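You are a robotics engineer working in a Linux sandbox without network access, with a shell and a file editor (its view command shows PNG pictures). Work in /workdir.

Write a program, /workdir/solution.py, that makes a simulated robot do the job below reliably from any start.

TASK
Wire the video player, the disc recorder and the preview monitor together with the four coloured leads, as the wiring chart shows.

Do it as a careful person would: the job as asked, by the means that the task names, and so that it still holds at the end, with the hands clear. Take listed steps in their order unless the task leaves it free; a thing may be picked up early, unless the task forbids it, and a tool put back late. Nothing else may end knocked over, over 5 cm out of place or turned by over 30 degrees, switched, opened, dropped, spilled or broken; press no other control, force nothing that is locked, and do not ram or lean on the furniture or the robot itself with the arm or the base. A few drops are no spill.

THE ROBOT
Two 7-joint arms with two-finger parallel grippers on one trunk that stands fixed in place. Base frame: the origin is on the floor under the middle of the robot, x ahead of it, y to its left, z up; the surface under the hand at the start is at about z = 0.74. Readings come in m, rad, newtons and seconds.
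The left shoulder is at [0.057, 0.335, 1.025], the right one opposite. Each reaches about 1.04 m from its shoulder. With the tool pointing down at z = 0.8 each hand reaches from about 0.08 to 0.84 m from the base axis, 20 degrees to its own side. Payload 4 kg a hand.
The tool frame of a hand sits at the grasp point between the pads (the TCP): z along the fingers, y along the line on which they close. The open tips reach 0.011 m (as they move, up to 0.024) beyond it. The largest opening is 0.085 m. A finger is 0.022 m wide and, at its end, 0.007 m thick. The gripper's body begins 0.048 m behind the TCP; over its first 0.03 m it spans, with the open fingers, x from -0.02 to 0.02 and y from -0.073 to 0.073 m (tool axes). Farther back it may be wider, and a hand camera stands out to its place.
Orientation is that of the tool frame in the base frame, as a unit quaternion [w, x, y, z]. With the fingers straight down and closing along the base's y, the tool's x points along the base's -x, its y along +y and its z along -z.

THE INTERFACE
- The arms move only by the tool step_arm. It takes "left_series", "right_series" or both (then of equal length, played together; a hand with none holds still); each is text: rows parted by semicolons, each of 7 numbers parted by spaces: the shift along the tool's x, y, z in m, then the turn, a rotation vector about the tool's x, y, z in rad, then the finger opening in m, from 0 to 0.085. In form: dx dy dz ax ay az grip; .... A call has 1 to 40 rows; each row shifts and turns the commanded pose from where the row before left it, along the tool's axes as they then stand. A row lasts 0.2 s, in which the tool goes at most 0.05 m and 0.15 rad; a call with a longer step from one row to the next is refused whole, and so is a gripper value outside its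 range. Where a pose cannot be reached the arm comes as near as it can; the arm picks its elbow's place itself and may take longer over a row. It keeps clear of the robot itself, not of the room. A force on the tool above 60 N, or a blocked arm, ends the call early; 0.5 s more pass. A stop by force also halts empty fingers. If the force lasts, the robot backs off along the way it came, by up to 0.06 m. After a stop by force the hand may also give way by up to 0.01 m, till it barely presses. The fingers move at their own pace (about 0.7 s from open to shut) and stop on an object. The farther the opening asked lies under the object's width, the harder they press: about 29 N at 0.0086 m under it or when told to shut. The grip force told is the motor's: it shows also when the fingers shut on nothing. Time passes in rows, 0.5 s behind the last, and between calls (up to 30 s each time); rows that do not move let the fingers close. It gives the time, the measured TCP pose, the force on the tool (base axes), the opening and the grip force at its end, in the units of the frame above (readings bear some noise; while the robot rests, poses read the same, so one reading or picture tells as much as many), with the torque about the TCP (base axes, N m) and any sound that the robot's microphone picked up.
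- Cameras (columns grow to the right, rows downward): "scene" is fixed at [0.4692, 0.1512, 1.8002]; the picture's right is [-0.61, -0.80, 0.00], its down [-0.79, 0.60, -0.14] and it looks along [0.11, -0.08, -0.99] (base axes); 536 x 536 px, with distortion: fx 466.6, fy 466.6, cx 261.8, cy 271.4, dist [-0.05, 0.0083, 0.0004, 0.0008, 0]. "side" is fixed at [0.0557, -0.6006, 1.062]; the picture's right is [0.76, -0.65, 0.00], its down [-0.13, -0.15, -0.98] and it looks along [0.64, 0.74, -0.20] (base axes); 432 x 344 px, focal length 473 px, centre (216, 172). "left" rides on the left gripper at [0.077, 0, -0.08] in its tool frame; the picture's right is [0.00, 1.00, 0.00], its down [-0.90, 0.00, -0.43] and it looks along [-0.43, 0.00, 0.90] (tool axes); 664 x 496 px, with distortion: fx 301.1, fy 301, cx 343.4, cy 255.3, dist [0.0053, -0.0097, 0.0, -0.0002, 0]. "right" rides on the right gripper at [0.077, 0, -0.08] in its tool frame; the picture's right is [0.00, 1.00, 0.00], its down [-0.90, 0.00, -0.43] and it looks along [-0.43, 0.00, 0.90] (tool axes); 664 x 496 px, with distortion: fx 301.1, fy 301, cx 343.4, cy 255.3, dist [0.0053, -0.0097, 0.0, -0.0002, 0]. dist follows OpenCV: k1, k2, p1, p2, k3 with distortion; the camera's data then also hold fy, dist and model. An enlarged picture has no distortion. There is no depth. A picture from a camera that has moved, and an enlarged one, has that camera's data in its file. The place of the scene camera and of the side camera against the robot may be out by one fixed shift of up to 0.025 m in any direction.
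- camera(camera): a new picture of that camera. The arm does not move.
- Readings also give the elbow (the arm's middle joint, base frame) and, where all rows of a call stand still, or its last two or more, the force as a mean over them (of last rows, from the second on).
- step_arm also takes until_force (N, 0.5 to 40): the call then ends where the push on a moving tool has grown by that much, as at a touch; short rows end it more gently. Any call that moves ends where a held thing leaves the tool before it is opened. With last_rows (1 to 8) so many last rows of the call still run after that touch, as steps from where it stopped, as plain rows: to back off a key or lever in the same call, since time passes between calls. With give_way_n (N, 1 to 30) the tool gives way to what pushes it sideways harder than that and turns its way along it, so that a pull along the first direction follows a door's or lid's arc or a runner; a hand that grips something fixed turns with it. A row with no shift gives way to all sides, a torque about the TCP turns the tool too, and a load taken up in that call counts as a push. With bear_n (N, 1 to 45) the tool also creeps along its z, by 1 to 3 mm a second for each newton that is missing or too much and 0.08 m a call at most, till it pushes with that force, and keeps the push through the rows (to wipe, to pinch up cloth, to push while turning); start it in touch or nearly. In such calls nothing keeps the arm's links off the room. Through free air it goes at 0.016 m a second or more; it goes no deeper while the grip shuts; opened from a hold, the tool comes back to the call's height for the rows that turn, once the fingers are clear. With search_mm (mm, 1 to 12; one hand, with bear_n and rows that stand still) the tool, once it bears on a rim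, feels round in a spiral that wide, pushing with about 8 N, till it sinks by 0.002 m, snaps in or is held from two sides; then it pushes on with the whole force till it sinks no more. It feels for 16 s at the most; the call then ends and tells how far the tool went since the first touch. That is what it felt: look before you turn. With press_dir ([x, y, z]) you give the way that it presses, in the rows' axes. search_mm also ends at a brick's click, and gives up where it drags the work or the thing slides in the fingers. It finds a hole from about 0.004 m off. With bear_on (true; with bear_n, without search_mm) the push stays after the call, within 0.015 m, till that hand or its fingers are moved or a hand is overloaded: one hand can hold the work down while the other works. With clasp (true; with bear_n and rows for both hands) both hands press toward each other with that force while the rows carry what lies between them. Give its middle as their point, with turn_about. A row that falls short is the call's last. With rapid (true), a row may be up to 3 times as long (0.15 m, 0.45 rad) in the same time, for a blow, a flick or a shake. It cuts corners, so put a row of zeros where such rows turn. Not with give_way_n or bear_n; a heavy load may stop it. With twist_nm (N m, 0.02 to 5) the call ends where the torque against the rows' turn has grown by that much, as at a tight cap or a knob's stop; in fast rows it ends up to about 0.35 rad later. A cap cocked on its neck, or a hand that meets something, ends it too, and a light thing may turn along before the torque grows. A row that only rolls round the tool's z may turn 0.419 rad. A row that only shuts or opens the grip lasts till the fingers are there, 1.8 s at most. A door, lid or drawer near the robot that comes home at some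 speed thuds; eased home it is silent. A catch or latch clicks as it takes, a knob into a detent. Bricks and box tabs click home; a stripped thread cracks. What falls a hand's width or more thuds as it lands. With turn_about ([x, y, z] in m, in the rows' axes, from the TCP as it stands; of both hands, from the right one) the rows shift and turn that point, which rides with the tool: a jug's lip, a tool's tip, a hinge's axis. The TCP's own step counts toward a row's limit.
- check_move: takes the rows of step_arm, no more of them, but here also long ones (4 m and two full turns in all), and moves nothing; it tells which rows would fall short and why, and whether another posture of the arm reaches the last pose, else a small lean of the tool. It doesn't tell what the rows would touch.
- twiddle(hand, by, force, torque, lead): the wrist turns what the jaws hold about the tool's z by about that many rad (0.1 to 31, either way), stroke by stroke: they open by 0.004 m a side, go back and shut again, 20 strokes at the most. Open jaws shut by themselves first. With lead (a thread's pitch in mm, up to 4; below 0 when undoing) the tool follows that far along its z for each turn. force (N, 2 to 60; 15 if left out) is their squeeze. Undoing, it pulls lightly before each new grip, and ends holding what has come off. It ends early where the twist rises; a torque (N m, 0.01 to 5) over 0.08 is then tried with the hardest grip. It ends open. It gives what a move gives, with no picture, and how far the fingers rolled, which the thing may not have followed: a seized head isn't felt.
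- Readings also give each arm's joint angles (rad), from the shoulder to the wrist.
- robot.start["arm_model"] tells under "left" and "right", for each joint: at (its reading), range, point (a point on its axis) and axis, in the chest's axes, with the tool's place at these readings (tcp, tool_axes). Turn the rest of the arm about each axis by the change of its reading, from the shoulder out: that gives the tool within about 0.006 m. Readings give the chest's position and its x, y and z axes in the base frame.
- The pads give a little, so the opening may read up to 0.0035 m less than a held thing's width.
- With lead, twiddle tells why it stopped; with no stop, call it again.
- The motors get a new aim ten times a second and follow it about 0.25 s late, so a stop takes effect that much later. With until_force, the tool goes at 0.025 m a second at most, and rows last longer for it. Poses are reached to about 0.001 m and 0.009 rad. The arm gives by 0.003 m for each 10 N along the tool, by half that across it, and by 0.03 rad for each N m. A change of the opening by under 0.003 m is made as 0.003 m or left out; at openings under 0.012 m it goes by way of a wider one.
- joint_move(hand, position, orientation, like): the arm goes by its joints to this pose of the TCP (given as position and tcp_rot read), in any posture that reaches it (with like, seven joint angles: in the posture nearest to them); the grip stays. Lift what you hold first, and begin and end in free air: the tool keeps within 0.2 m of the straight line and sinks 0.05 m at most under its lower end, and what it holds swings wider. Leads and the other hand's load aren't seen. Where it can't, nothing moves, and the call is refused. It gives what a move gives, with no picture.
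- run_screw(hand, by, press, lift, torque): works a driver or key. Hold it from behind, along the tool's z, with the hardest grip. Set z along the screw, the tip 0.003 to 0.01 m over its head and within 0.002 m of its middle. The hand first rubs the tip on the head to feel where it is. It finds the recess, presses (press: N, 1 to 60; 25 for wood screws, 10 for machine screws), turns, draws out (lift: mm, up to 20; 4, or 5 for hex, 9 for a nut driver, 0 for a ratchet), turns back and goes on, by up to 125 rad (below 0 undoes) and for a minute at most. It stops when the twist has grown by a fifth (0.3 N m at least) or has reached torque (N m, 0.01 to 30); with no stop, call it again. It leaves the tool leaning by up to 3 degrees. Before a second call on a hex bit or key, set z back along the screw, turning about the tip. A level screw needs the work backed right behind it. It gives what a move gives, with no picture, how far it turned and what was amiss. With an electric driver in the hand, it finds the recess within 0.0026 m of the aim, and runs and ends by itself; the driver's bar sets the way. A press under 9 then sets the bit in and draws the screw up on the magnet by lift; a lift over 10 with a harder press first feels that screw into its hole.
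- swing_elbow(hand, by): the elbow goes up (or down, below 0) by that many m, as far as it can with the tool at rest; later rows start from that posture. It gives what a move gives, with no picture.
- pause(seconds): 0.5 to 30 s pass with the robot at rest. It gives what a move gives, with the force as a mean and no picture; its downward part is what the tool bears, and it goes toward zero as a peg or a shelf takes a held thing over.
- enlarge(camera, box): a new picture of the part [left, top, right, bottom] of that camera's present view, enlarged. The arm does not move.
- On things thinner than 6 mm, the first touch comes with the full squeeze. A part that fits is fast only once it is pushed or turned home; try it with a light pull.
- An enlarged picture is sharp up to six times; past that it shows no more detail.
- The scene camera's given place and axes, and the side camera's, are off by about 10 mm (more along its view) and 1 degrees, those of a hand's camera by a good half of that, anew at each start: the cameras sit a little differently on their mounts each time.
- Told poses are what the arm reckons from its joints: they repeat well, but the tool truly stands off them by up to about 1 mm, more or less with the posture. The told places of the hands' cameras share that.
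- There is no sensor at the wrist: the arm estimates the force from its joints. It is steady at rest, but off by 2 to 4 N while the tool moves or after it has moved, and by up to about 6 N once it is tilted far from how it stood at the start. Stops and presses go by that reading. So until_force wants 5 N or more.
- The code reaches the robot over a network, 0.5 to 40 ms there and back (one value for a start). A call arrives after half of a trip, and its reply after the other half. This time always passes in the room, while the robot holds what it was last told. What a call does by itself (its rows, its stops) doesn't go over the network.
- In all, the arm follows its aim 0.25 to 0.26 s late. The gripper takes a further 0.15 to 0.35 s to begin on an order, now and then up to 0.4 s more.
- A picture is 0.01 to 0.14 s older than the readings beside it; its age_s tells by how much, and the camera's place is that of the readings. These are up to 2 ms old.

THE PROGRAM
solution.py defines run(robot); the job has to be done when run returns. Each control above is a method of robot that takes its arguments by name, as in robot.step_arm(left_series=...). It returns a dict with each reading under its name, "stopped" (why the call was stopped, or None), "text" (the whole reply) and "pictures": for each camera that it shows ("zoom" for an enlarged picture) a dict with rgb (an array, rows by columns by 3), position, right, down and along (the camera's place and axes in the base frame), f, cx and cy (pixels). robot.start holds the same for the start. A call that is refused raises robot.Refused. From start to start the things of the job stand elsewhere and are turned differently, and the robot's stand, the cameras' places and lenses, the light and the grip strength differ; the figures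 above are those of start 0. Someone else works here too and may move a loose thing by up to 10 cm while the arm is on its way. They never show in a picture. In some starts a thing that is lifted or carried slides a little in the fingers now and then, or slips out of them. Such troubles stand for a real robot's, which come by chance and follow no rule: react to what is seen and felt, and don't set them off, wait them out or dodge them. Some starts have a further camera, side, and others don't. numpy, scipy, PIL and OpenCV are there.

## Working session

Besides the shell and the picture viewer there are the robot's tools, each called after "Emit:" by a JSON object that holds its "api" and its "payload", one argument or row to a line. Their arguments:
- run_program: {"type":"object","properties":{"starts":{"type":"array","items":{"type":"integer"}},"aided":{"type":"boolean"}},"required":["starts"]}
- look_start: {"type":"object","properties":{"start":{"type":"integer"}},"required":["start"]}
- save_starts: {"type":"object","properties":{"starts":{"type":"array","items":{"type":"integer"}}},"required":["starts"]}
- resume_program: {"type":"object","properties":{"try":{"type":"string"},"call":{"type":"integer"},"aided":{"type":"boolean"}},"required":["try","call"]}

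Start 0 reads:
clock: 0.0
left_position: [0.3997, 0.2274, 1.1055]
left_tcp_rot: [0.001, -0.001, 1.0, 0.0]
left_ft_force: [0.0, 0.0, 0.0]
left_ft_torque: [0.0, 0.0, 0.0]
left_grip_width: 0.0851
left_grip_force: 0.0
left_joint angles: [-0.527, 0.201, -0.997, 1.539, 0.169, 1.492, 2.667]
left_elbow: [0.124, 0.3772, 1.438]
right_position: [0.4542, -0.0712, 1.0756]
right_tcp_rot: [-0.001, 0.001, 1.0, -0.001]
right_ft_force: [0.0, 0.0, 0.0]
right_ft_torque: [0.0, 0.0, 0.0]
right_grip_width: 0.0851
right_grip_force: 0.0
right_joint angles: [0.374, 0.41, -0.328, 1.267, 0.129, 1.485, 2.452]
right_elbow: [0.2172, -0.2749, 1.4112]
chest position: [-0.0, 0.0001, 1.025]
chest axes: [[1.0, 0.0, 0.0], [0.0, 1.0, 0.0], [0.0, 0.0, 1.0]]
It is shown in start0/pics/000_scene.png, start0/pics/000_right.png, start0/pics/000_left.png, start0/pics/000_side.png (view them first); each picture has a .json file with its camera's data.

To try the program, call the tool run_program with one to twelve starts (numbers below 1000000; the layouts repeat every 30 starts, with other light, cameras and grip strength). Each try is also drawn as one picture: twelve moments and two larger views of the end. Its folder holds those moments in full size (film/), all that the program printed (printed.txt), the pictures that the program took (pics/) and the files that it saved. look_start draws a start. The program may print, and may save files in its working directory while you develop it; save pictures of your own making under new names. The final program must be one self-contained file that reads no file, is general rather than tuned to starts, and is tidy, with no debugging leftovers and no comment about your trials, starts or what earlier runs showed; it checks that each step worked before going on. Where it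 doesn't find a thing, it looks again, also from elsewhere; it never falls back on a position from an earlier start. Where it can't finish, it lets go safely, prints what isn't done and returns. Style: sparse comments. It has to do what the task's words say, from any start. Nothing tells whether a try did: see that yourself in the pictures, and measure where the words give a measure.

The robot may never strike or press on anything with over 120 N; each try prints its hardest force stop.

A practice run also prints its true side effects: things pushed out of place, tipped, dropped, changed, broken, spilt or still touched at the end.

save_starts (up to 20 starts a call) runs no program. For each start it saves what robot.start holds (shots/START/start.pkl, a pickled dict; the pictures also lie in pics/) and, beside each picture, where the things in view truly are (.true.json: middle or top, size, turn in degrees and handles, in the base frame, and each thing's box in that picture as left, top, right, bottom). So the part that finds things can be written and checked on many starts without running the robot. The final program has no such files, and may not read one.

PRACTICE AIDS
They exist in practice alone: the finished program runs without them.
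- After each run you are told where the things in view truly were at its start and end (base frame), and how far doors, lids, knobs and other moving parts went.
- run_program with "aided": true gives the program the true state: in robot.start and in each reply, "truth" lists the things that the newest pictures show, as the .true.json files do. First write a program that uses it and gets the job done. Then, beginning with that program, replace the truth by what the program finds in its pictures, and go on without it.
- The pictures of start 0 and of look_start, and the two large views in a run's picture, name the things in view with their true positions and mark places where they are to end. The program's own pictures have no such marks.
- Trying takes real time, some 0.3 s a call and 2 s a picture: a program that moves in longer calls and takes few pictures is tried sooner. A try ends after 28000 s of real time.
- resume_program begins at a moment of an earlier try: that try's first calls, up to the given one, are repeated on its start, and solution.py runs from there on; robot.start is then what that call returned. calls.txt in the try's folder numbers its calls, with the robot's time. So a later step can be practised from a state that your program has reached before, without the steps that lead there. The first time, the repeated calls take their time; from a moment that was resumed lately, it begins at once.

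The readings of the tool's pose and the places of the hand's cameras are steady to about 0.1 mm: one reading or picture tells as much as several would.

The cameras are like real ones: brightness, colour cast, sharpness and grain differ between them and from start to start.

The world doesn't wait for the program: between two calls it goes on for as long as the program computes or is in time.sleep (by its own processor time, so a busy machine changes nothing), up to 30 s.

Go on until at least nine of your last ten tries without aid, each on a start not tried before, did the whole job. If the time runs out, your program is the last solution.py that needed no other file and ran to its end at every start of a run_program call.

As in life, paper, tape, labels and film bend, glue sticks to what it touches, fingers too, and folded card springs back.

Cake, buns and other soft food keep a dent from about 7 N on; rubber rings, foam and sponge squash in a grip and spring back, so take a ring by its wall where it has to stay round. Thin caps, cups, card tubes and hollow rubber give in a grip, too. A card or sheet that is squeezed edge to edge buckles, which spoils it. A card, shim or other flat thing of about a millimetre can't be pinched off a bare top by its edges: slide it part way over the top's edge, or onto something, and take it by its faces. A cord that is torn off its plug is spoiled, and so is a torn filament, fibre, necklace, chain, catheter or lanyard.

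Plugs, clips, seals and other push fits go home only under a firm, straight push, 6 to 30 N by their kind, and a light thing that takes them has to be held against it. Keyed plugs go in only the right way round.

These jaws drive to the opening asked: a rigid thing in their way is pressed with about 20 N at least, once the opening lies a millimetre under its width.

```bash
cd /workdir; ls -laR . | head -50; for f in start0/pics/*.json; do echo $f; cat $f; echo; done; nproc; free -g; python3 -c "import cv2, numpy, scipy; print(cv2.__version__, numpy.__version__, scipy.__version__)"
```

```text
.:
total 16
drwxr-xr-x  4 agent agent 4096 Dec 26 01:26 .
drwxr-xr-x 22 root  root  4096 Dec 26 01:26 ..
drwxr-xr-x  2 agent agent 4096 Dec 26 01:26 pics
drwxr-xr-x  3 agent agent 4096 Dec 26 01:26 start0

./pics:
total 8
drwxr-xr-x 2 agent agent 4096 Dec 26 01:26 .
drwxr-xr-x 4 agent agent 4096 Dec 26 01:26 ..

./start0:
total 12
drwxr-xr-x 3 agent agent 4096 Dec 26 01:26 .
drwxr-xr-x 4 agent agent 4096 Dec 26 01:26 ..
drwxr-xr-x 2 agent agent 4096 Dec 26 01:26 pics

./start0/pics:
total 1524
drwxr-xr-x 2 agent agent   4096 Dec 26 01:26 .
drwxr-xr-x 3 agent agent   4096 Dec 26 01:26 ..
-rw-r--r-- 1 agent agent    271 Jan  1  1970 000_left.json
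-rw-r--r-- 1 agent agent 445666 Jan  1  1970 000_left.png
-rw-r--r-- 1 agent agent    271 Jan  1  1970 000_right.json
-rw-r--r-- 1 agent agent 391650 Jan  1  1970 000_right.png
-rw-r--r-- 1 agent agent    274 Jan  1  1970 000_scene.json
-rw-r--r-- 1 agent agent 455074 Jan  1  1970 000_scene.png
-rw-r--r-- 1 agent agent    196 Jan  1  1970 000_side.json
-rw-r--r-- 1 agent agent 233646 Jan  1  1970 000_side.png
start0/pics/000_left.json
{"position": [0.3229, 0.2264, 1.1848], "right": [-0.0034, 1.0, 0.0004], "down": [0.9028, 0.0029, 0.4302], "along": [0.4302, 0.0018, -0.9028], "f": 301.1, "cx": 343.4, "cy": 255.3, "fy": 301.0, "dist": [0.0053, -0.0097, 0.0, -0.0002, 0], "model": "radial", "age_s": 0.034}
start0/pics/000_right.json
{"position": [0.3771, -0.071, 1.156], "right": [0.0004, 1.0, -0.0005], "down": [0.9036, -0.0001, 0.4283], "along": [0.4283, -0.0006, -0.9036], "f": 301.1, "cx": 343.4, "cy": 255.3, "fy": 301.0, "dist": [0.0053, -0.0097, 0.0, -0.0002, 0], "model": "radial", "age_s": 0.03}
start0/pics/000_scene.json
{"position": [0.4692, 0.1512, 1.8002], "right": [-0.6051, -0.7962, 0.0], "down": [-0.7885, 0.5992, -0.1388], "along": [0.1105, -0.084, -0.9903], "f": 466.6, "cx": 261.8, "cy": 271.4, "fy": 466.6, "dist": [-0.05, 0.0083, 0.0004, 0.0008, 0], "model": "radial", "age_s": 0.068}
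start0/pics/000_side.json
{"position": [0.0557, -0.6006, 1.062], "right": [0.7577, -0.6526, 0.0], "down": [-0.1298, -0.1507, -0.98], "along": [0.6396, 0.7425, -0.1989], "f": 472.6, "cx": 216.0, "cy": 172.0, "age_s": 0.043}
2
               total        used        free      shared  buff/cache   available
Mem:               3           0           3           0           0           3
Swap:              0           0           0
4.12.0 2.3.5 1.16.1
```

View /workdir/start0/pics/000_scene.png

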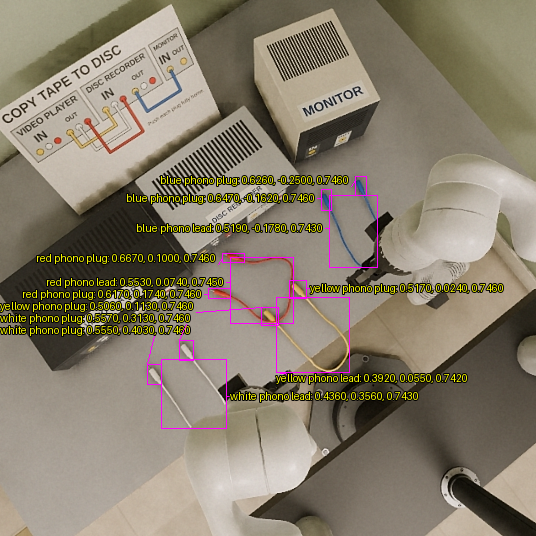

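View /workdir/start0/pics/000_right.png

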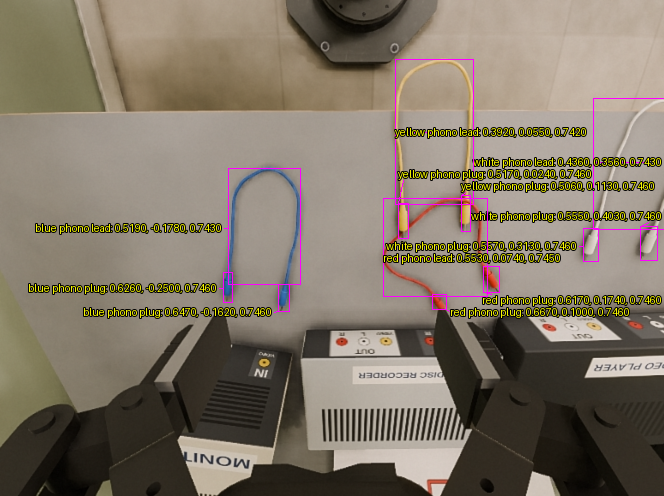

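View /workdir/start0/pics/000_left.png

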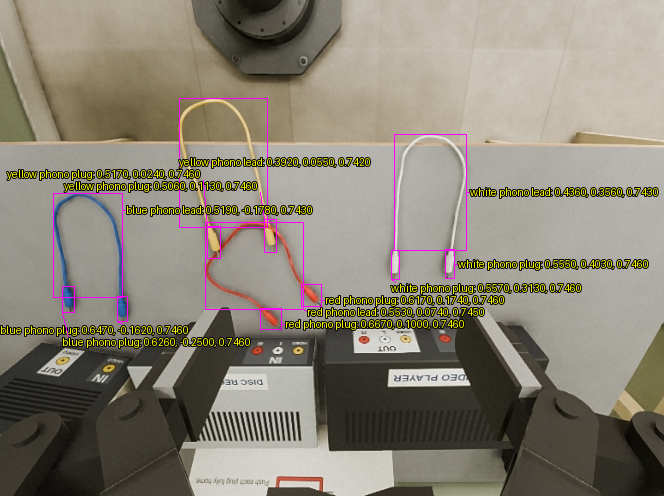

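View /workdir/start0/pics/000_side.png

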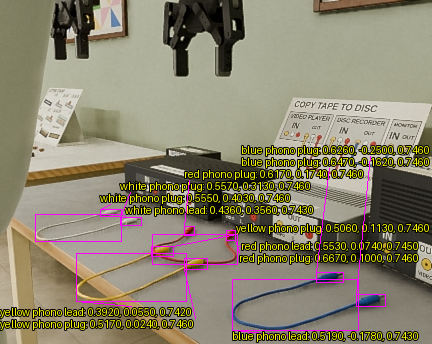

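Emit:
{"api": "save_starts", "payload": {
  "starts": [0,1,2,3,4,5,6,7,8,9,10,11,12,13,14,15,16,17,18,19]
}}

```text
shots/0: start.pkl, pics/000_scene.true.json, pics/000_right.true.json, pics/000_left.true.json, pics/000_side.true.json
shots/1: start.pkl, pics/000_scene.true.json, pics/000_right.true.json, pics/000_left.true.json, pics/000_side.true.json
shots/2: start.pkl, pics/000_scene.true.json, pics/000_right.true.json, pics/000_left.true.json, pics/000_side.true.json
shots/3: start.pkl, pics/000_scene.true.json, pics/000_right.true.json, pics/000_left.true.json, pics/000_side.true.json
shots/4: start.pkl, pics/000_scene.true.json, pics/000_right.true.json, pics/000_left.true.json, pics/000_side.true.json
shots/5: start.pkl, pics/000_scene.true.json, pics/000_right.true.json, pics/000_left.true.json, pics/000_side.true.json
shots/6: start.pkl, pics/000_scene.true.json, pics/000_right.true.json, pics/000_left.true.json, pics/000_side.true.json
shots/7: start.pkl, pics/000_scene.true.json, pics/000_right.true.json, pics/000_left.true.json, pics/000_side.true.json
shots/8: start.pkl, pics/000_scene.true.json, pics/000_right.true.json, pics/000_left.true.json, pics/000_side.true.json
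shots/9: start.pkl, pics/000_scene.true.json, pics/000_right.true.json, pics/000_left.true.json, pics/000_side.true.json
shots/10: start.pkl, pics/000_scene.true.json, pics/000_right.true.json, pics/000_left.true.json, pics/000_side.true.json
shots/11: start.pkl, pics/000_scene.true.json, pics/000_right.true.json, pics/000_left.true.json, pics/000_side.true.json
shots/12: start.pkl, pics/000_scene.true.json, pics/000_right.true.json, pics/000_left.true.json, pics/000_side.true.json
shots/13: start.pkl, pics/000_scene.true.json, pics/000_right.true.json, pics/000_left.true.json, pics/000_side.true.json
shots/14: start.pkl, pics/000_scene.true.json, pics/000_right.true.json, pics/000_left.true.json, pics/000_side.true.json
shots/15: start.pkl, pics/000_scene.true.json, pics/000_right.true.json, pics/000_left.true.json, pics/000_side.true.json
shots/16: start.pkl, pics/000_scene.true.json, pics/000_right.true.json, pics/000_left.true.json, pics/000_side.true.json
shots/17: start.pkl, pics/000_scene.true.json, pics/000_right.true.json, pics/000_left.true.json, pics/000_side.true.json
shots/18: start.pkl, pics/000_scene.true.json, pics/000_right.true.json, pics/000_left.true.json, pics/000_side.true.json
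shots/19: start.pkl, pics/000_scene.true.json, pics/000_right.true.json, pics/000_left.true.json, pics/000_side.true.json
```

```bash
cd /workdir; ls shots/0 shots/0/pics; for c in scene right left side; do cat shots/0/pics/000_$c.true.json; echo; echo; done; python3 -c "
import pickle
s=pickle.load(open('shots/0/start.pkl','rb'))
for k,v in s.items():
    if k=='pictures':
        for c,p in v.items(): print(c,{a:(b if a!='rgb' else b.shape) for a,b in p.items()})
    else: print(k,repr(v))
"
```

```text
shots/0:
pics
start.pkl

shots/0/pics:
000_left.json
000_left.png
000_left.true.json
000_right.json
000_right.png
000_right.true.json
000_scene.json
000_scene.png
000_scene.true.json
000_side.json
000_side.png
000_side.true.json
{"time_s": 0.0, "things": [{"name": "white phono lead", "centre": [0.436, 0.356, 0.743], "corners": [[0.53, 0.403, 0.746], [0.376, 0.387, 0.742], [0.37, 0.323, 0.742], [0.532, 0.313, 0.746]], "top_z": 0.746, "box": [161, 359, 226, 428]}, {"name": "white phono plug", "centre": [0.555, 0.403, 0.746], "size": [0.012, 0.012, 0.054], "yaw": -89.0, "tilt": 90, "foot_top_z": [0.74, 0.752], "box": [147, 364, 161, 384]}, {"name": "white phono plug", "centre": [0.557, 0.313, 0.746], "size": [0.012, 0.012, 0.054], "yaw": -89.0, "tilt": 90, "foot_top_z": [0.74, 0.752], "box": [179, 340, 193, 360]}, {"name": "yellow phono lead", "centre": [0.392, 0.055, 0.742], "corners": [[0.481, 0.111, 0.746], [0.323, 0.079, 0.739], [0.335, 0.014, 0.74], [0.492, 0.021, 0.746]], "top_z": 0.746, "box": [276, 297, 349, 372]}, {"name": "yellow phono plug", "centre": [0.506, 0.113, 0.746], "size": [0.012, 0.012, 0.054], "yaw": -83.0, "tilt": 90, "foot_top_z": [0.74, 0.752], "box": [261, 307, 278, 325]}, {"name": "yellow phono plug", "centre": [0.517, 0.024, 0.746], "size": [0.012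, 0.012, 0.054], "yaw": -83.0, "tilt": 90, "foot_top_z": [0.74, 0.753], "box": [289, 280, 306, 298]}, {"name": "red phono lead", "centre": [0.553, 0.074, 0.745], "corners": [[0.596, 0.16, 0.746], [0.484, 0.101, 0.751], [0.571, 0.0, 0.742], [0.646, 0.086, 0.746]], "top_z": 0.752, "box": [230, 257, 293, 323]}, {"name": "red phono plug", "centre": [0.617, 0.174, 0.746], "size": [0.012, 0.012, 0.054], "yaw": -56.0, "tilt": 90, "foot_top_z": [0.74, 0.752], "box": [208, 288, 230, 298]}, {"name": "red phono plug", "centre": [0.667, 0.1, 0.746], "size": [0.012, 0.012, 0.054], "yaw": -56.0, "tilt": 90, "foot_top_z": [0.74, 0.752], "box": [222, 253, 244, 262]}, {"name": "blue phono lead", "centre": [0.519, -0.178, 0.743], "corners": [[0.46, -0.136, 0.742], [0.454, -0.196, 0.742], [0.602, -0.244, 0.746], [0.622, -0.157, 0.746]], "top_z": 0.746, "box": [329, 195, 377, 267]}, {"name": "blue phono plug", "centre": [0.647, -0.162, 0.746], "size": [0.012, 0.012, 0.054], "yaw": -103.0, "tilt": 90, "foot_top_z": [0.74, 0.752], "box": [321, 189, 331, 210]}, {"name": "blue phono plug", "centre": [0.626, -0.25, 0.746], "size": [0.012, 0.012, 0.054], "yaw": -103.0, "tilt": 90, "foot_top_z": [0.74, 0.752], "box": [355, 176, 366, 195]}]}

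{"time_s": 0.0, "things": [{"name": "white phono lead", "centre": [0.436, 0.356, 0.743], "corners": [[0.53, 0.403, 0.746], [0.376, 0.387, 0.742], [0.37, 0.323, 0.742], [0.532, 0.313, 0.746]], "top_z": 0.746, "box": [593, 98, 695, 229]}, {"name": "white phono plug", "centre": [0.555, 0.403, 0.746], "size": [0.012, 0.012, 0.054], "yaw": -89.0, "tilt": 90, "foot_top_z": [0.74, 0.752], "box": [640, 226, 657, 260]}, {"name": "white phono plug", "centre": [0.557, 0.313, 0.746], "size": [0.012, 0.012, 0.054], "yaw": -89.0, "tilt": 90, "foot_top_z": [0.74, 0.752], "box": [583, 228, 598, 261]}, {"name": "yellow phono lead", "centre": [0.392, 0.055, 0.742], "corners": [[0.481, 0.111, 0.746], [0.323, 0.079, 0.739], [0.335, 0.014, 0.74], [0.492, 0.021, 0.746]], "top_z": 0.746, "box": [395, 59, 473, 204]}, {"name": "yellow phono plug", "centre": [0.506, 0.113, 0.746], "size": [0.012, 0.012, 0.054], "yaw": -83.0, "tilt": 90, "foot_top_z": [0.74, 0.752], "box": [461, 195, 470, 231]}, {"name": "yellow phono plug", "centre": [0.517, 0.024, 0.746], "size": [0.012, 0.012, 0.054], "yaw": -83.0, "tilt": 90, "foot_top_z": [0.74, 0.753], "box": [398, 203, 408, 238]}, {"name": "red phono lead", "centre": [0.553, 0.074, 0.745], "corners": [[0.596, 0.16, 0.746], [0.484, 0.101, 0.751], [0.571, 0.0, 0.742], [0.646, 0.086, 0.746]], "top_z": 0.752, "box": [383, 198, 487, 296]}, {"name": "red phono plug", "centre": [0.617, 0.174, 0.746], "size": [0.012, 0.012, 0.054], "yaw": -56.0, "tilt": 90, "foot_top_z": [0.74, 0.752], "box": [483, 266, 499, 292]}, {"name": "red phono plug", "centre": [0.667, 0.1, 0.746], "size": [0.012, 0.012, 0.054], "yaw": -56.0, "tilt": 90, "foot_top_z": [0.74, 0.752], "box": [432, 294, 446, 309]}, {"name": "blue phono lead", "centre": [0.519, -0.178, 0.743], "corners": [[0.46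, -0.136, 0.742], [0.454, -0.196, 0.742], [0.602, -0.244, 0.746], [0.622, -0.157, 0.746]], "top_z": 0.746, "box": [228, 168, 300, 284]}, {"name": "blue phono plug", "centre": [0.647, -0.162, 0.746], "size": [0.012, 0.012, 0.054], "yaw": -103.0, "tilt": 90, "foot_top_z": [0.74, 0.752], "box": [278, 284, 289, 311]}, {"name": "blue phono plug", "centre": [0.626, -0.25, 0.746], "size": [0.012, 0.012, 0.054], "yaw": -103.0, "tilt": 90, "foot_top_z": [0.74, 0.752], "box": [223, 272, 232, 302]}]}

{"time_s": 0.0, "things": [{"name": "white phono lead", "centre": [0.436, 0.356, 0.743], "corners": [[0.53, 0.403, 0.746], [0.376, 0.387, 0.742], [0.37, 0.323, 0.742], [0.532, 0.313, 0.746]], "top_z": 0.746, "box": [394, 134, 466, 250]}, {"name": "white phono plug", "centre": [0.555, 0.403, 0.746], "size": [0.012, 0.012, 0.054], "yaw": -89.0, "tilt": 90, "foot_top_z": [0.74, 0.752], "box": [445, 249, 454, 278]}, {"name": "white phono plug", "centre": [0.557, 0.313, 0.746], "size": [0.012, 0.012, 0.054], "yaw": -89.0, "tilt": 90, "foot_top_z": [0.74, 0.752], "box": [391, 250, 399, 279]}, {"name": "yellow phono lead", "centre": [0.392, 0.055, 0.742], "corners": [[0.481, 0.111, 0.746], [0.323, 0.079, 0.739], [0.335, 0.014, 0.74], [0.492, 0.021, 0.746]], "top_z": 0.746, "box": [179, 98, 267, 227]}, {"name": "yellow phono plug", "centre": [0.506, 0.113, 0.746], "size": [0.012, 0.012, 0.054], "yaw": -83.0, "tilt": 90, "foot_top_z": [0.74, 0.752], "box": [264, 219, 276, 252]}, {"name": "yellow phono plug", "centre": [0.517, 0.024, 0.746], "size": [0.012, 0.012, 0.054], "yaw": -83.0, "tilt": 90, "foot_top_z": [0.74, 0.753], "box": [207, 226, 220, 258]}, {"name": "red phono lead", "centre": [0.553, 0.074, 0.745], "corners": [[0.596, 0.16, 0.746], [0.484, 0.101, 0.751], [0.571, 0.0, 0.742], [0.646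, 0.086, 0.746]], "top_z": 0.752, "box": [205, 222, 303, 309]}, {"name": "red phono plug", "centre": [0.617, 0.174, 0.746], "size": [0.012, 0.012, 0.054], "yaw": -56.0, "tilt": 90, "foot_top_z": [0.74, 0.752], "box": [301, 284, 321, 306]}, {"name": "red phono plug", "centre": [0.667, 0.1, 0.746], "size": [0.012, 0.012, 0.054], "yaw": -56.0, "tilt": 90, "foot_top_z": [0.74, 0.752], "box": [260, 308, 281, 329]}, {"name": "blue phono lead", "centre": [0.519, -0.178, 0.743], "corners": [[0.46, -0.136, 0.742], [0.454, -0.196, 0.742], [0.602, -0.244, 0.746], [0.622, -0.157, 0.746]], "top_z": 0.746, "box": [53, 193, 122, 297]}, {"name": "blue phono plug", "centre": [0.647, -0.162, 0.746], "size": [0.012, 0.012, 0.054], "yaw": -103.0, "tilt": 90, "foot_top_z": [0.74, 0.752], "box": [117, 296, 127, 321]}, {"name": "blue phono plug", "centre": [0.626, -0.25, 0.746], "size": [0.012, 0.012, 0.054], "yaw": -103.0, "tilt": 90, "foot_top_z": [0.74, 0.752], "box": [62, 286, 74, 312]}]}

{"time_s": 0.0, "things": [{"name": "white phono lead", "centre": [0.436, 0.356, 0.743], "corners": [[0.53, 0.403, 0.746], [0.376, 0.387, 0.742], [0.37, 0.323, 0.742], [0.532, 0.313, 0.746]], "top_z": 0.746, "box": [35, 214, 121, 241]}, {"name": "white phono plug", "centre": [0.555, 0.403, 0.746], "size": [0.012, 0.012, 0.054], "yaw": -89.0, "tilt": 90, "foot_top_z": [0.74, 0.752], "box": [100, 209, 121, 216]}, {"name": "white phono plug", "centre": [0.557, 0.313, 0.746], "size": [0.012, 0.012, 0.054], "yaw": -89.0, "tilt": 90, "foot_top_z": [0.74, 0.752], "box": [120, 217, 141, 225]}, {"name": "yellow phono lead", "centre": [0.392, 0.055, 0.742], "corners": [[0.481, 0.111, 0.746], [0.323, 0.079, 0.739], [0.335, 0.014, 0.74], [0.492, 0.021, 0.746]], "top_z": 0.746, "box": [76, 253, 186, 301]}, {"name": "yellow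 phono plug", "centre": [0.506, 0.113, 0.746], "size": [0.012, 0.012, 0.054], "yaw": -83.0, "tilt": 90, "foot_top_z": [0.74, 0.752], "box": [151, 246, 173, 256]}, {"name": "yellow phono plug", "centre": [0.517, 0.024, 0.746], "size": [0.012, 0.012, 0.054], "yaw": -83.0, "tilt": 90, "foot_top_z": [0.74, 0.753], "box": [184, 258, 207, 269]}, {"name": "red phono lead", "centre": [0.553, 0.074, 0.745], "corners": [[0.596, 0.16, 0.746], [0.484, 0.101, 0.751], [0.571, 0.0, 0.742], [0.646, 0.086, 0.746]], "top_z": 0.752, "box": [152, 234, 237, 264]}, {"name": "red phono plug", "centre": [0.617, 0.174, 0.746], "size": [0.012, 0.012, 0.054], "yaw": -56.0, "tilt": 90, "foot_top_z": [0.74, 0.752], "box": [184, 226, 194, 235]}, {"name": "red phono plug", "centre": [0.667, 0.1, 0.746], "size": [0.012, 0.012, 0.054], "yaw": -56.0, "tilt": 90, "foot_top_z": [0.74, 0.752], "box": [226, 230, 235, 240]}, {"name": "blue phono lead", "centre": [0.519, -0.178, 0.743], "corners": [[0.46, -0.136, 0.742], [0.454, -0.196, 0.742], [0.602, -0.244, 0.746], [0.622, -0.157, 0.746]], "top_z": 0.746, "box": [232, 279, 358, 330]}, {"name": "blue phono plug", "centre": [0.647, -0.162, 0.746], "size": [0.012, 0.012, 0.054], "yaw": -103.0, "tilt": 90, "foot_top_z": [0.74, 0.752], "box": [316, 272, 343, 282]}, {"name": "blue phono plug", "centre": [0.626, -0.25, 0.746], "size": [0.012, 0.012, 0.054], "yaw": -103.0, "tilt": 90, "foot_top_z": [0.74, 0.752], "box": [356, 294, 385, 306]}]}

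stopped None
text 'clock: 0.0\nleft_position: [0.3997, 0.2274, 1.1055]\nleft_tcp_rot: [0.001, -0.001, 1.0, 0.0]\nleft_ft_force: [0.0, 0.0, 0.0]\nleft_ft_torque: [0.0, 0.0, 0.0]\nleft_grip_width: 0.0851\nleft_grip_force: 0.0\nleft_joint angles: [-0.527, 0.201, -0.997, 1.539, 0.169, 1.492, 2.667]\nleft_elbow: [0.124, 0.3772, 1.438]\nright_position: [0.4542, -0.0712, 1.0756]\nright_tcp_rot: [-0.001, 0.001, 1.0, -0.001]\nright_ft_force: [0.0, 0.0, 0.0]\nright_ft_torque: [0.0, 0.0, 0.0]\nright_grip_width: 0.0851\nright_grip_force: 0.0\nright_joint angles: [0.374, 0.41, -0.328, 1.267, 0.129, 1.485, 2.452]\nright_elbow: [0.2172, -0.2749, 1.4112]\nchest position: [-0.0, 0.0001, 1.025]\nchest axes: [[1.0, 0.0, 0.0], [0.0, 1.0, 0.0], [0.0, 0.0, 1.0]]'
clock 0.0
left_position [0.3997, 0.2274, 1.1055]
left_tcp_rot [0.001, -0.001, 1.0, 0.0]
left_ft_force [0.0, 0.0, 0.0]
left_ft_torque [0.0, 0.0, 0.0]
left_grip_width 0.0851
left_grip_force 0.0
left_joint angles [-0.527, 0.201, -0.997, 1.539, 0.169, 1.492, 2.667]
left_elbow [0.124, 0.3772, 1.438]
right_position [0.4542, -0.0712, 1.0756]
right_tcp_rot [-0.001, 0.001, 1.0, -0.001]
right_ft_force [0.0, 0.0, 0.0]
right_ft_torque [0.0, 0.0, 0.0]
right_grip_width 0.0851
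right_grip_force 0.0
right_joint angles [0.374, 0.41, -0.328, 1.267, 0.129, 1.485, 2.452]
right_elbow [0.2172, -0.2749, 1.4112]
chest position [-0.0, 0.0001, 1.025]
chest axes [[1.0, 0.0, 0.0], [0.0, 1.0, 0.0], [0.0, 0.0, 1.0]]
scene {'position': array([0.4692, 0.1512, 1.8002]), 'right': array([-0.6051, -0.7962,  0.    ]), 'down': array([-0.7885,  0.5992, -0.1388]), 'along': array([ 0.1105, -0.084 , -0.9903]), 'f': 466.6, 'cx': 261.8, 'cy': 271.4, 'fy': 466.6, 'dist': array([-0.05  ,  0.0083,  0.0004,  0.0008,  0.    ]), 'model': 'radial', 'age_s': 0.068, 'rgb': (536, 536, 3)}
right {'position': array([ 0.3771, -0.071 ,  1.156 ]), 'right': array([ 4.e-04,  1.e+00, -5.e-04]), 'down': array([ 9.036e-01, -1.000e-04,  4.283e-01]), 'along': array([ 4.283e-01, -6.000e-04, -9.036e-01]), 'f': 301.1, 'cx': 343.4, 'cy': 255.3, 'fy': 301.0, 'dist': array([ 0.0053, -0.0097,  0.    , -0.0002,  0.    ]), 'model': 'radial', 'age_s': 0.03, 'rgb': (496, 664, 3)}
left {'position': array([0.3229, 0.2264, 1.1848]), 'right': array([-3.4e-03,  1.0e+00,  4.0e-04]), 'down': array([0.9028, 0.0029, 0.4302]), 'along': array([ 0.4302,  0.0018, -0.9028]), 'f': 301.1, 'cx': 343.4, 'cy': 255.3, 'fy': 301.0, 'dist': array([ 0.0053, -0.0097,  0.    , -0.0002,  0.    ]), 'model': 'radial', 'age_s': 0.034, 'rgb': (496, 664, 3)}
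side {'position': array([ 0.0557, -0.6006,  1.062 ]), 'right': array([ 0.7577, -0.6526,  0.    ]), 'down': array([-0.1298, -0.1507, -0.98  ]), 'along': array([ 0.6396,  0.7425, -0.1989]), 'f': 472.6, 'cx': 216.0, 'cy': 172.0, 'age_s': 0.043, 'rgb': (344, 432, 3)}
arm_model {'left': {'at': [-0.52674, 0.20019, -0.99728, 1.54008, 0.16877, 1.49226, 2.66599], 'range': [[-3.05433, 3.05433], [-2.19911, 2.19911], [-3.05433, 3.05433], [0.03491, 2.53073], [-3.05433, 3.05433], [-2.04204, 2.04204], [-3.05433, 3.05433]], 'point': [[0.06, 0.33, -0.1284], [0.0573, 0.3346, 0.0], [0.0903, 0.3612, 0.2062], [0.1236, 0.3766, 0.4134], [0.3057, 0.276, 0.3983], [0.3995, 0.2276, 0.3901], [0.3996, 0.2274, 0.2226]], 'axis': [[0.0, 0.0, -1.0], [-0.5027, 0.8645, 0.0], [0.1719, 0.0999, 0.98], [0.4389, 0.8829, -0.167], [0.8868, -0.4556, -0.0777], [0.457, 0.8895, 0.0005], [0.001, 0.0, -1.0]], 'slides': [False, False, False, False, False, False, False], 'tcp': [0.3997, 0.2274, 0.0806], 'tool_axes': [[-1.0, -0.001, -0.001], [-0.001, 1.0, 0.0], [0.001, 0.0, -1.0]]}, 'right': {'at': [0.37315, 0.41068, -0.32847, 1.26746, 0.12985, 1.48528, 2.45166], 'range': [[-3.05433, 3.05433], [-2.19911, 2.19911], [-3.05433, 3.05433], [0.03491, 2.53073], [-3.05433, 3.05433], [-2.04204, 2.04204], [-3.05433, 3.05433]], 'point': [[0.06, -0.33, -0.1284], [0.062, -0.335, 0.0], [0.1425, -0.3103, 0.1929], [0.2168, -0.2748, 0.3866], [0.3733, -0.1381, 0.3693], [0.4547, -0.0709, 0.3601], [0.4545, -0.071, 0.1927]], 'axis': [[0.0, 0.0, 1.0], [-0.3646, 0.9312, 0.0], [-0.3718, -0.1456, -0.9168], [-0.6206, 0.7735, 0.1288], [-0.7699, -0.6322, 0.0868], [-0.6346, 0.7728, -0.0002], [0.001, 0.001, 1.0]], 'slides': [False, False, False, False, False, False, False], 'tcp': [0.4543, -0.0711, 0.0506], 'tool_axes': [[-1.0, 0.0025, 0.001], [0.0025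, 1.0, -0.0011], [-0.001, -0.001, -1.0]]}}
```

Emit:
{"api": "save_starts", "payload": {
  "starts": [20,21,22,23,24,25,26,27,28,29]
}}

```text
shots/20: start.pkl, pics/000_scene.true.json, pics/000_right.true.json, pics/000_left.true.json, pics/000_side.true.json
shots/21: start.pkl, pics/000_scene.true.json, pics/000_right.true.json, pics/000_left.true.json, pics/000_side.true.json
shots/22: start.pkl, pics/000_scene.true.json, pics/000_right.true.json, pics/000_left.true.json, pics/000_side.true.json
shots/23: start.pkl, pics/000_scene.true.json, pics/000_right.true.json, pics/000_left.true.json, pics/000_side.true.json
shots/24: start.pkl, pics/000_scene.true.json, pics/000_right.true.json, pics/000_left.true.json, pics/000_side.true.json
shots/25: start.pkl, pics/000_scene.true.json, pics/000_right.true.json, pics/000_left.true.json, pics/000_side.true.json
shots/26: start.pkl, pics/000_scene.true.json, pics/000_right.true.json, pics/000_left.true.json, pics/000_side.true.json
shots/27: start.pkl, pics/000_scene.true.json, pics/000_right.true.json, pics/000_left.true.json, pics/000_side.true.json
shots/28: start.pkl, pics/000_scene.true.json, pics/000_right.true.json, pics/000_left.true.json, pics/000_side.true.json
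shots/29: start.pkl, pics/000_scene.true.json, pics/000_right.true.json, pics/000_left.true.json, pics/000_side.true.json
```

```bash
cd /workdir; mkdir -p dev; cat > dev/mont.py <<'E'
import pickle, numpy as np, cv2, sys
def mont(ims, cols, name, scale=1.0):
    h=max(i.shape[0] for i in ims); w=max(i.shape[1] for i in ims)
    rows=(len(ims)+cols-1)//cols
    M=np.zeros((rows*h,cols*w,3),np.uint8)
    for k,i in enumerate(ims):
        M[(k//cols)*h:(k//cols)*h+i.shape[0],(k%cols)*w:(k%cols)*w+i.shape[1]]=i
    if scale!=1: M=cv2.resize(M,None,fx=scale,fy=scale,interpolation=cv2.INTER_AREA if scale<1 else cv2.INTER_CUBIC)
    cv2.imwrite(name,M[...,::-1])
if __name__=='__main__':
    for b in range(5):
        ims=[]
        for s in range(b*6,b*6+6):
            st=pickle.load(open(f'shots/{s}/start.pkl','rb'))
            im=st['pictures']['scene']['rgb'].copy()
            cv2.putText(im,str(s),(5,25),0,0.9,(255,0,255),2)
            ims.append(im)
        mont(ims,3,f'dev/scene_{b}.png')
E
python3 dev/mont.py
python3 -c "
import pickle,numpy as np
for s in range(30):
    st=pickle.load(open(f'shots/{s}/start.pkl','rb'))
    P=st['pictures']
    print(s,list(P),st['left_position'],st['right_position'],st['chest position'],P['scene']['position'],P['scene']['rgb'].shape,round(P['scene']['f']),P['left']['rgb'].shape,P['left']['f'], P['right']['f'])
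"
```

```text
0 ['scene', 'right', 'left', 'side'] [0.3997, 0.2274, 1.1055] [0.4542, -0.0712, 1.0756] [-0.0, 0.0001, 1.025] [0.4692 0.1512 1.8002] (536, 536, 3) 467 (496, 664, 3) 301.1 301.1
1 ['scene', 'right', 'left', 'side'] [0.5021, 0.2095, 1.0568] [0.4947, -0.2257, 1.032] [0.0001, -0.0, 1.0247] [ 0.3743 -0.191   1.7795] (536, 536, 3) 439 (496, 664, 3) 301.1 301.1
2 ['scene', 'right', 'left', 'side'] [0.4494, 0.0985, 1.0881] [0.4882, -0.2382, 1.0469] [-0.0, 0.0001, 1.0248] [0.5525 0.0208 1.7983] (536, 536, 3) 419 (496, 664, 3) 301.1 301.1
3 ['scene', 'right', 'left', 'side'] [0.4341, 0.1491, 1.0684] [0.4117, -0.2068, 1.1101] [-0.0002, -0.0, 1.0248] [0.5499 0.0075 1.8005] (536, 536, 3) 436 (496, 664, 3) 301.1 301.1
4 ['scene', 'right', 'left', 'side'] [0.4532, 0.0769, 1.0262] [0.4465, -0.3086, 1.0339] [0.0001, -0.0, 1.0249] [0.5161 0.0569 1.7784] (536, 536, 3) 415 (496, 664, 3) 301.1 301.1
5 ['scene', 'right', 'left', 'side'] [0.4595, 0.2898, 1.0725] [0.5058, -0.199, 1.0289] [0.0001, -0.0, 1.0247] [ 0.3133 -0.012   1.7597] (536, 536, 3) 425 (496, 664, 3) 301.1 301.1
6 ['scene', 'right', 'left', 'side'] [0.5184, 0.1625, 1.02] [0.4876, -0.2383, 1.0454] [-0.0002, 0.0001, 1.0248] [ 0.0827 -0.707   1.2259] (536, 536, 3) 598 (496, 664, 3) 301.1 301.1
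7 ['scene', 'right', 'left', 'side'] [0.4219, 0.1831, 1.0886] [0.48, -0.2549, 1.0161] [-0.0001, 0.0, 1.0247] [ 0.332  -0.011   1.7641] (536, 536, 3) 425 (496, 664, 3) 301.1 301.1
8 ['scene', 'right', 'left', 'side'] [0.4637, 0.283, 1.0366] [0.5126, -0.1807, 1.0444] [-0.0, 0.0, 1.0249] [0.4499 0.0085 1.7806] (536, 536, 3) 393 (496, 664, 3) 301.1 301.1
9 ['scene', 'right', 'left', 'side'] [0.4248, 0.1755, 1.0695] [0.4746, -0.2632, 1.0297] [-0.0, 0.0002, 1.0249] [0.4688 0.2914 1.7436] (536, 536, 3) 423 (496, 664, 3) 301.1 301.1
10 ['scene', 'right', 'left', 'side'] [0.4478, 0.1042, 1.1053] [0.4518, -0.3019, 1.1115] [-0.0001, -0.0001, 1.0246] [ 0.4649 -0.1228  1.7813] (536, 536, 3) 399 (496, 664, 3) 301.1 301.1
11 ['scene', 'right', 'left', 'side'] [0.5093, 0.3658, 1.0703] [0.4391, -0.1377, 1.1211] [-0.0001, 0.0001, 1.0249] [0.3482 0.0396 1.755 ] (536, 536, 3) 450 (496, 664, 3) 301.1 301.1
12 ['scene', 'right', 'left', 'side'] [0.5195, 0.1595, 1.0233] [0.4523, -0.3017, 1.1018] [0.0, -0.0, 1.0248] [ 0.5836 -0.6325  1.5532] (536, 536, 3) 407 (496, 664, 3) 301.1 301.1
13 ['scene', 'right', 'left', 'side'] [0.4876, 0.2398, 1.0667] [0.4896, -0.2364, 1.0669] [0.0001, -0.0001, 1.0249] [0.2709 0.0019 1.7583] (536, 536, 3) 506 (496, 664, 3) 301.1 301.1
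14 ['scene', 'right', 'left', 'side'] [0.4818, 0.2515, 1.0543] [0.5097, -0.1877, 1.0499] [-0.0001, 0.0001, 1.0248] [ 0.0912 -0.5943  1.1788] (536, 536, 3) 634 (496, 664, 3) 301.1 301.1
15 ['scene', 'right', 'left', 'side'] [0.4909, 0.3912, 1.0589] [0.4478, -0.1041, 1.0423] [-0.0, -0.0001, 1.0249] [ 0.174  -0.0883  2.0689] (536, 536, 3) 628 (496, 664, 3) 301.1 301.1
16 ['scene', 'right', 'left', 'side'] [0.5121, 0.1814, 1.035] [0.4499, -0.3051, 1.0768] [-0.0001, -0.0001, 1.025] [ 0.3941 -0.1457  2.125 ] (536, 536, 3) 579 (496, 664, 3) 301.1 301.1
17 ['scene', 'right', 'left', 'side'] [0.447, 0.3104, 1.1052] [0.4538, -0.074, 1.1218] [0.0002, -0.0001, 1.0247] [-0.0641  0.6606  1.1264] (536, 536, 3) 625 (496, 664, 3) 301.1 301.1
18 ['scene', 'right', 'left', 'side'] [0.4883, 0.5566, 1.0225] [0.3756, 0.0217, 1.0716] [0.0, -0.0001, 1.0247] [0.4377 0.1367 1.8055] (536, 536, 3) 471 (496, 664, 3) 301.1 301.1
19 ['scene', 'right', 'left', 'side'] [0.4544, 0.2978, 1.0996] [0.4357, -0.1467, 1.0636] [-0.0001, -0.0, 1.0249] [0.4552 0.0458 1.8272] (536, 536, 3) 419 (496, 664, 3) 301.1 301.1
20 ['scene', 'right', 'left', 'side'] [0.4573, 0.294, 1.0196] [0.439, -0.1364, 1.064] [-0.0003, -0.0, 1.0248] [ 0.0276 -0.613   1.1625] (536, 536, 3) 685 (496, 664, 3) 301.1 301.1
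21 ['scene', 'right', 'left', 'side'] [0.4093, 0.2099, 1.0902] [0.4741, -0.2659, 1.0415] [0.0001, 0.0001, 1.0248] [ 0.1169 -0.0733  2.0537] (536, 536, 3) 660 (496, 664, 3) 301.1 301.1
22 ['scene', 'right', 'left', 'side'] [0.455, 0.066, 1.0684] [0.4787, -0.2585, 1.0163] [0.0, 0.0001, 1.0248] [ 0.5519 -0.1872  1.7921] (536, 536, 3) 415 (496, 664, 3) 301.1 301.1
23 ['scene', 'right', 'left', 'side'] [0.4143, 0.1999, 1.1144] [0.4798, -0.2559, 1.075] [-0.0001, -0.0, 1.0248] [ 0.3826 -0.108   1.7534] (536, 536, 3) 426 (496, 664, 3) 301.1 301.1
24 ['scene', 'right', 'left', 'side'] [0.4341, 0.1511, 1.0781] [0.4044, -0.2181, 1.1188] [-0.0002, -0.0001, 1.025] [ 0.5541 -0.1022  1.8124] (536, 536, 3) 422 (496, 664, 3) 301.1 301.1
25 ['scene', 'right', 'left', 'side'] [0.4466, 0.1091, 1.0807] [0.4452, -0.377, 1.0601] [-0.0001, -0.0001, 1.0249] [-0.1147 -0.7113  1.0968] (536, 536, 3) 680 (496, 664, 3) 301.1 301.1
26 ['scene', 'right', 'left', 'side'] [0.4777, 0.2593, 1.0622] [0.447, -0.1099, 1.12] [0.0001, 0.0001, 1.0249] [0.4536 0.0214 1.8021] (536, 536, 3) 403 (496, 664, 3) 301.1 301.1
27 ['scene', 'right', 'left', 'side'] [0.5394, 0.0666, 1.0962] [0.4546, -0.2979, 1.0318] [0.0001, 0.0001, 1.0247] [0.0721 0.5862 1.0723] (536, 536, 3) 650 (496, 664, 3) 301.1 301.1
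28 ['scene', 'right', 'left', 'side'] [0.4733, 0.2678, 1.0284] [0.4474, -0.107, 1.1019] [-0.0, -0.0001, 1.0247] [ 0.4627 -0.0153  1.8261] (536, 536, 3) 428 (496, 664, 3) 301.1 301.1
29 ['scene', 'right', 'left', 'side'] [0.4155, 0.4627, 1.1128] [0.3754, 0.0137, 1.0624] [0.0, -0.0001, 1.0249] [0.46   0.0862 1.7401] (536, 536, 3) 451 (496, 664, 3) 301.1 301.1
```

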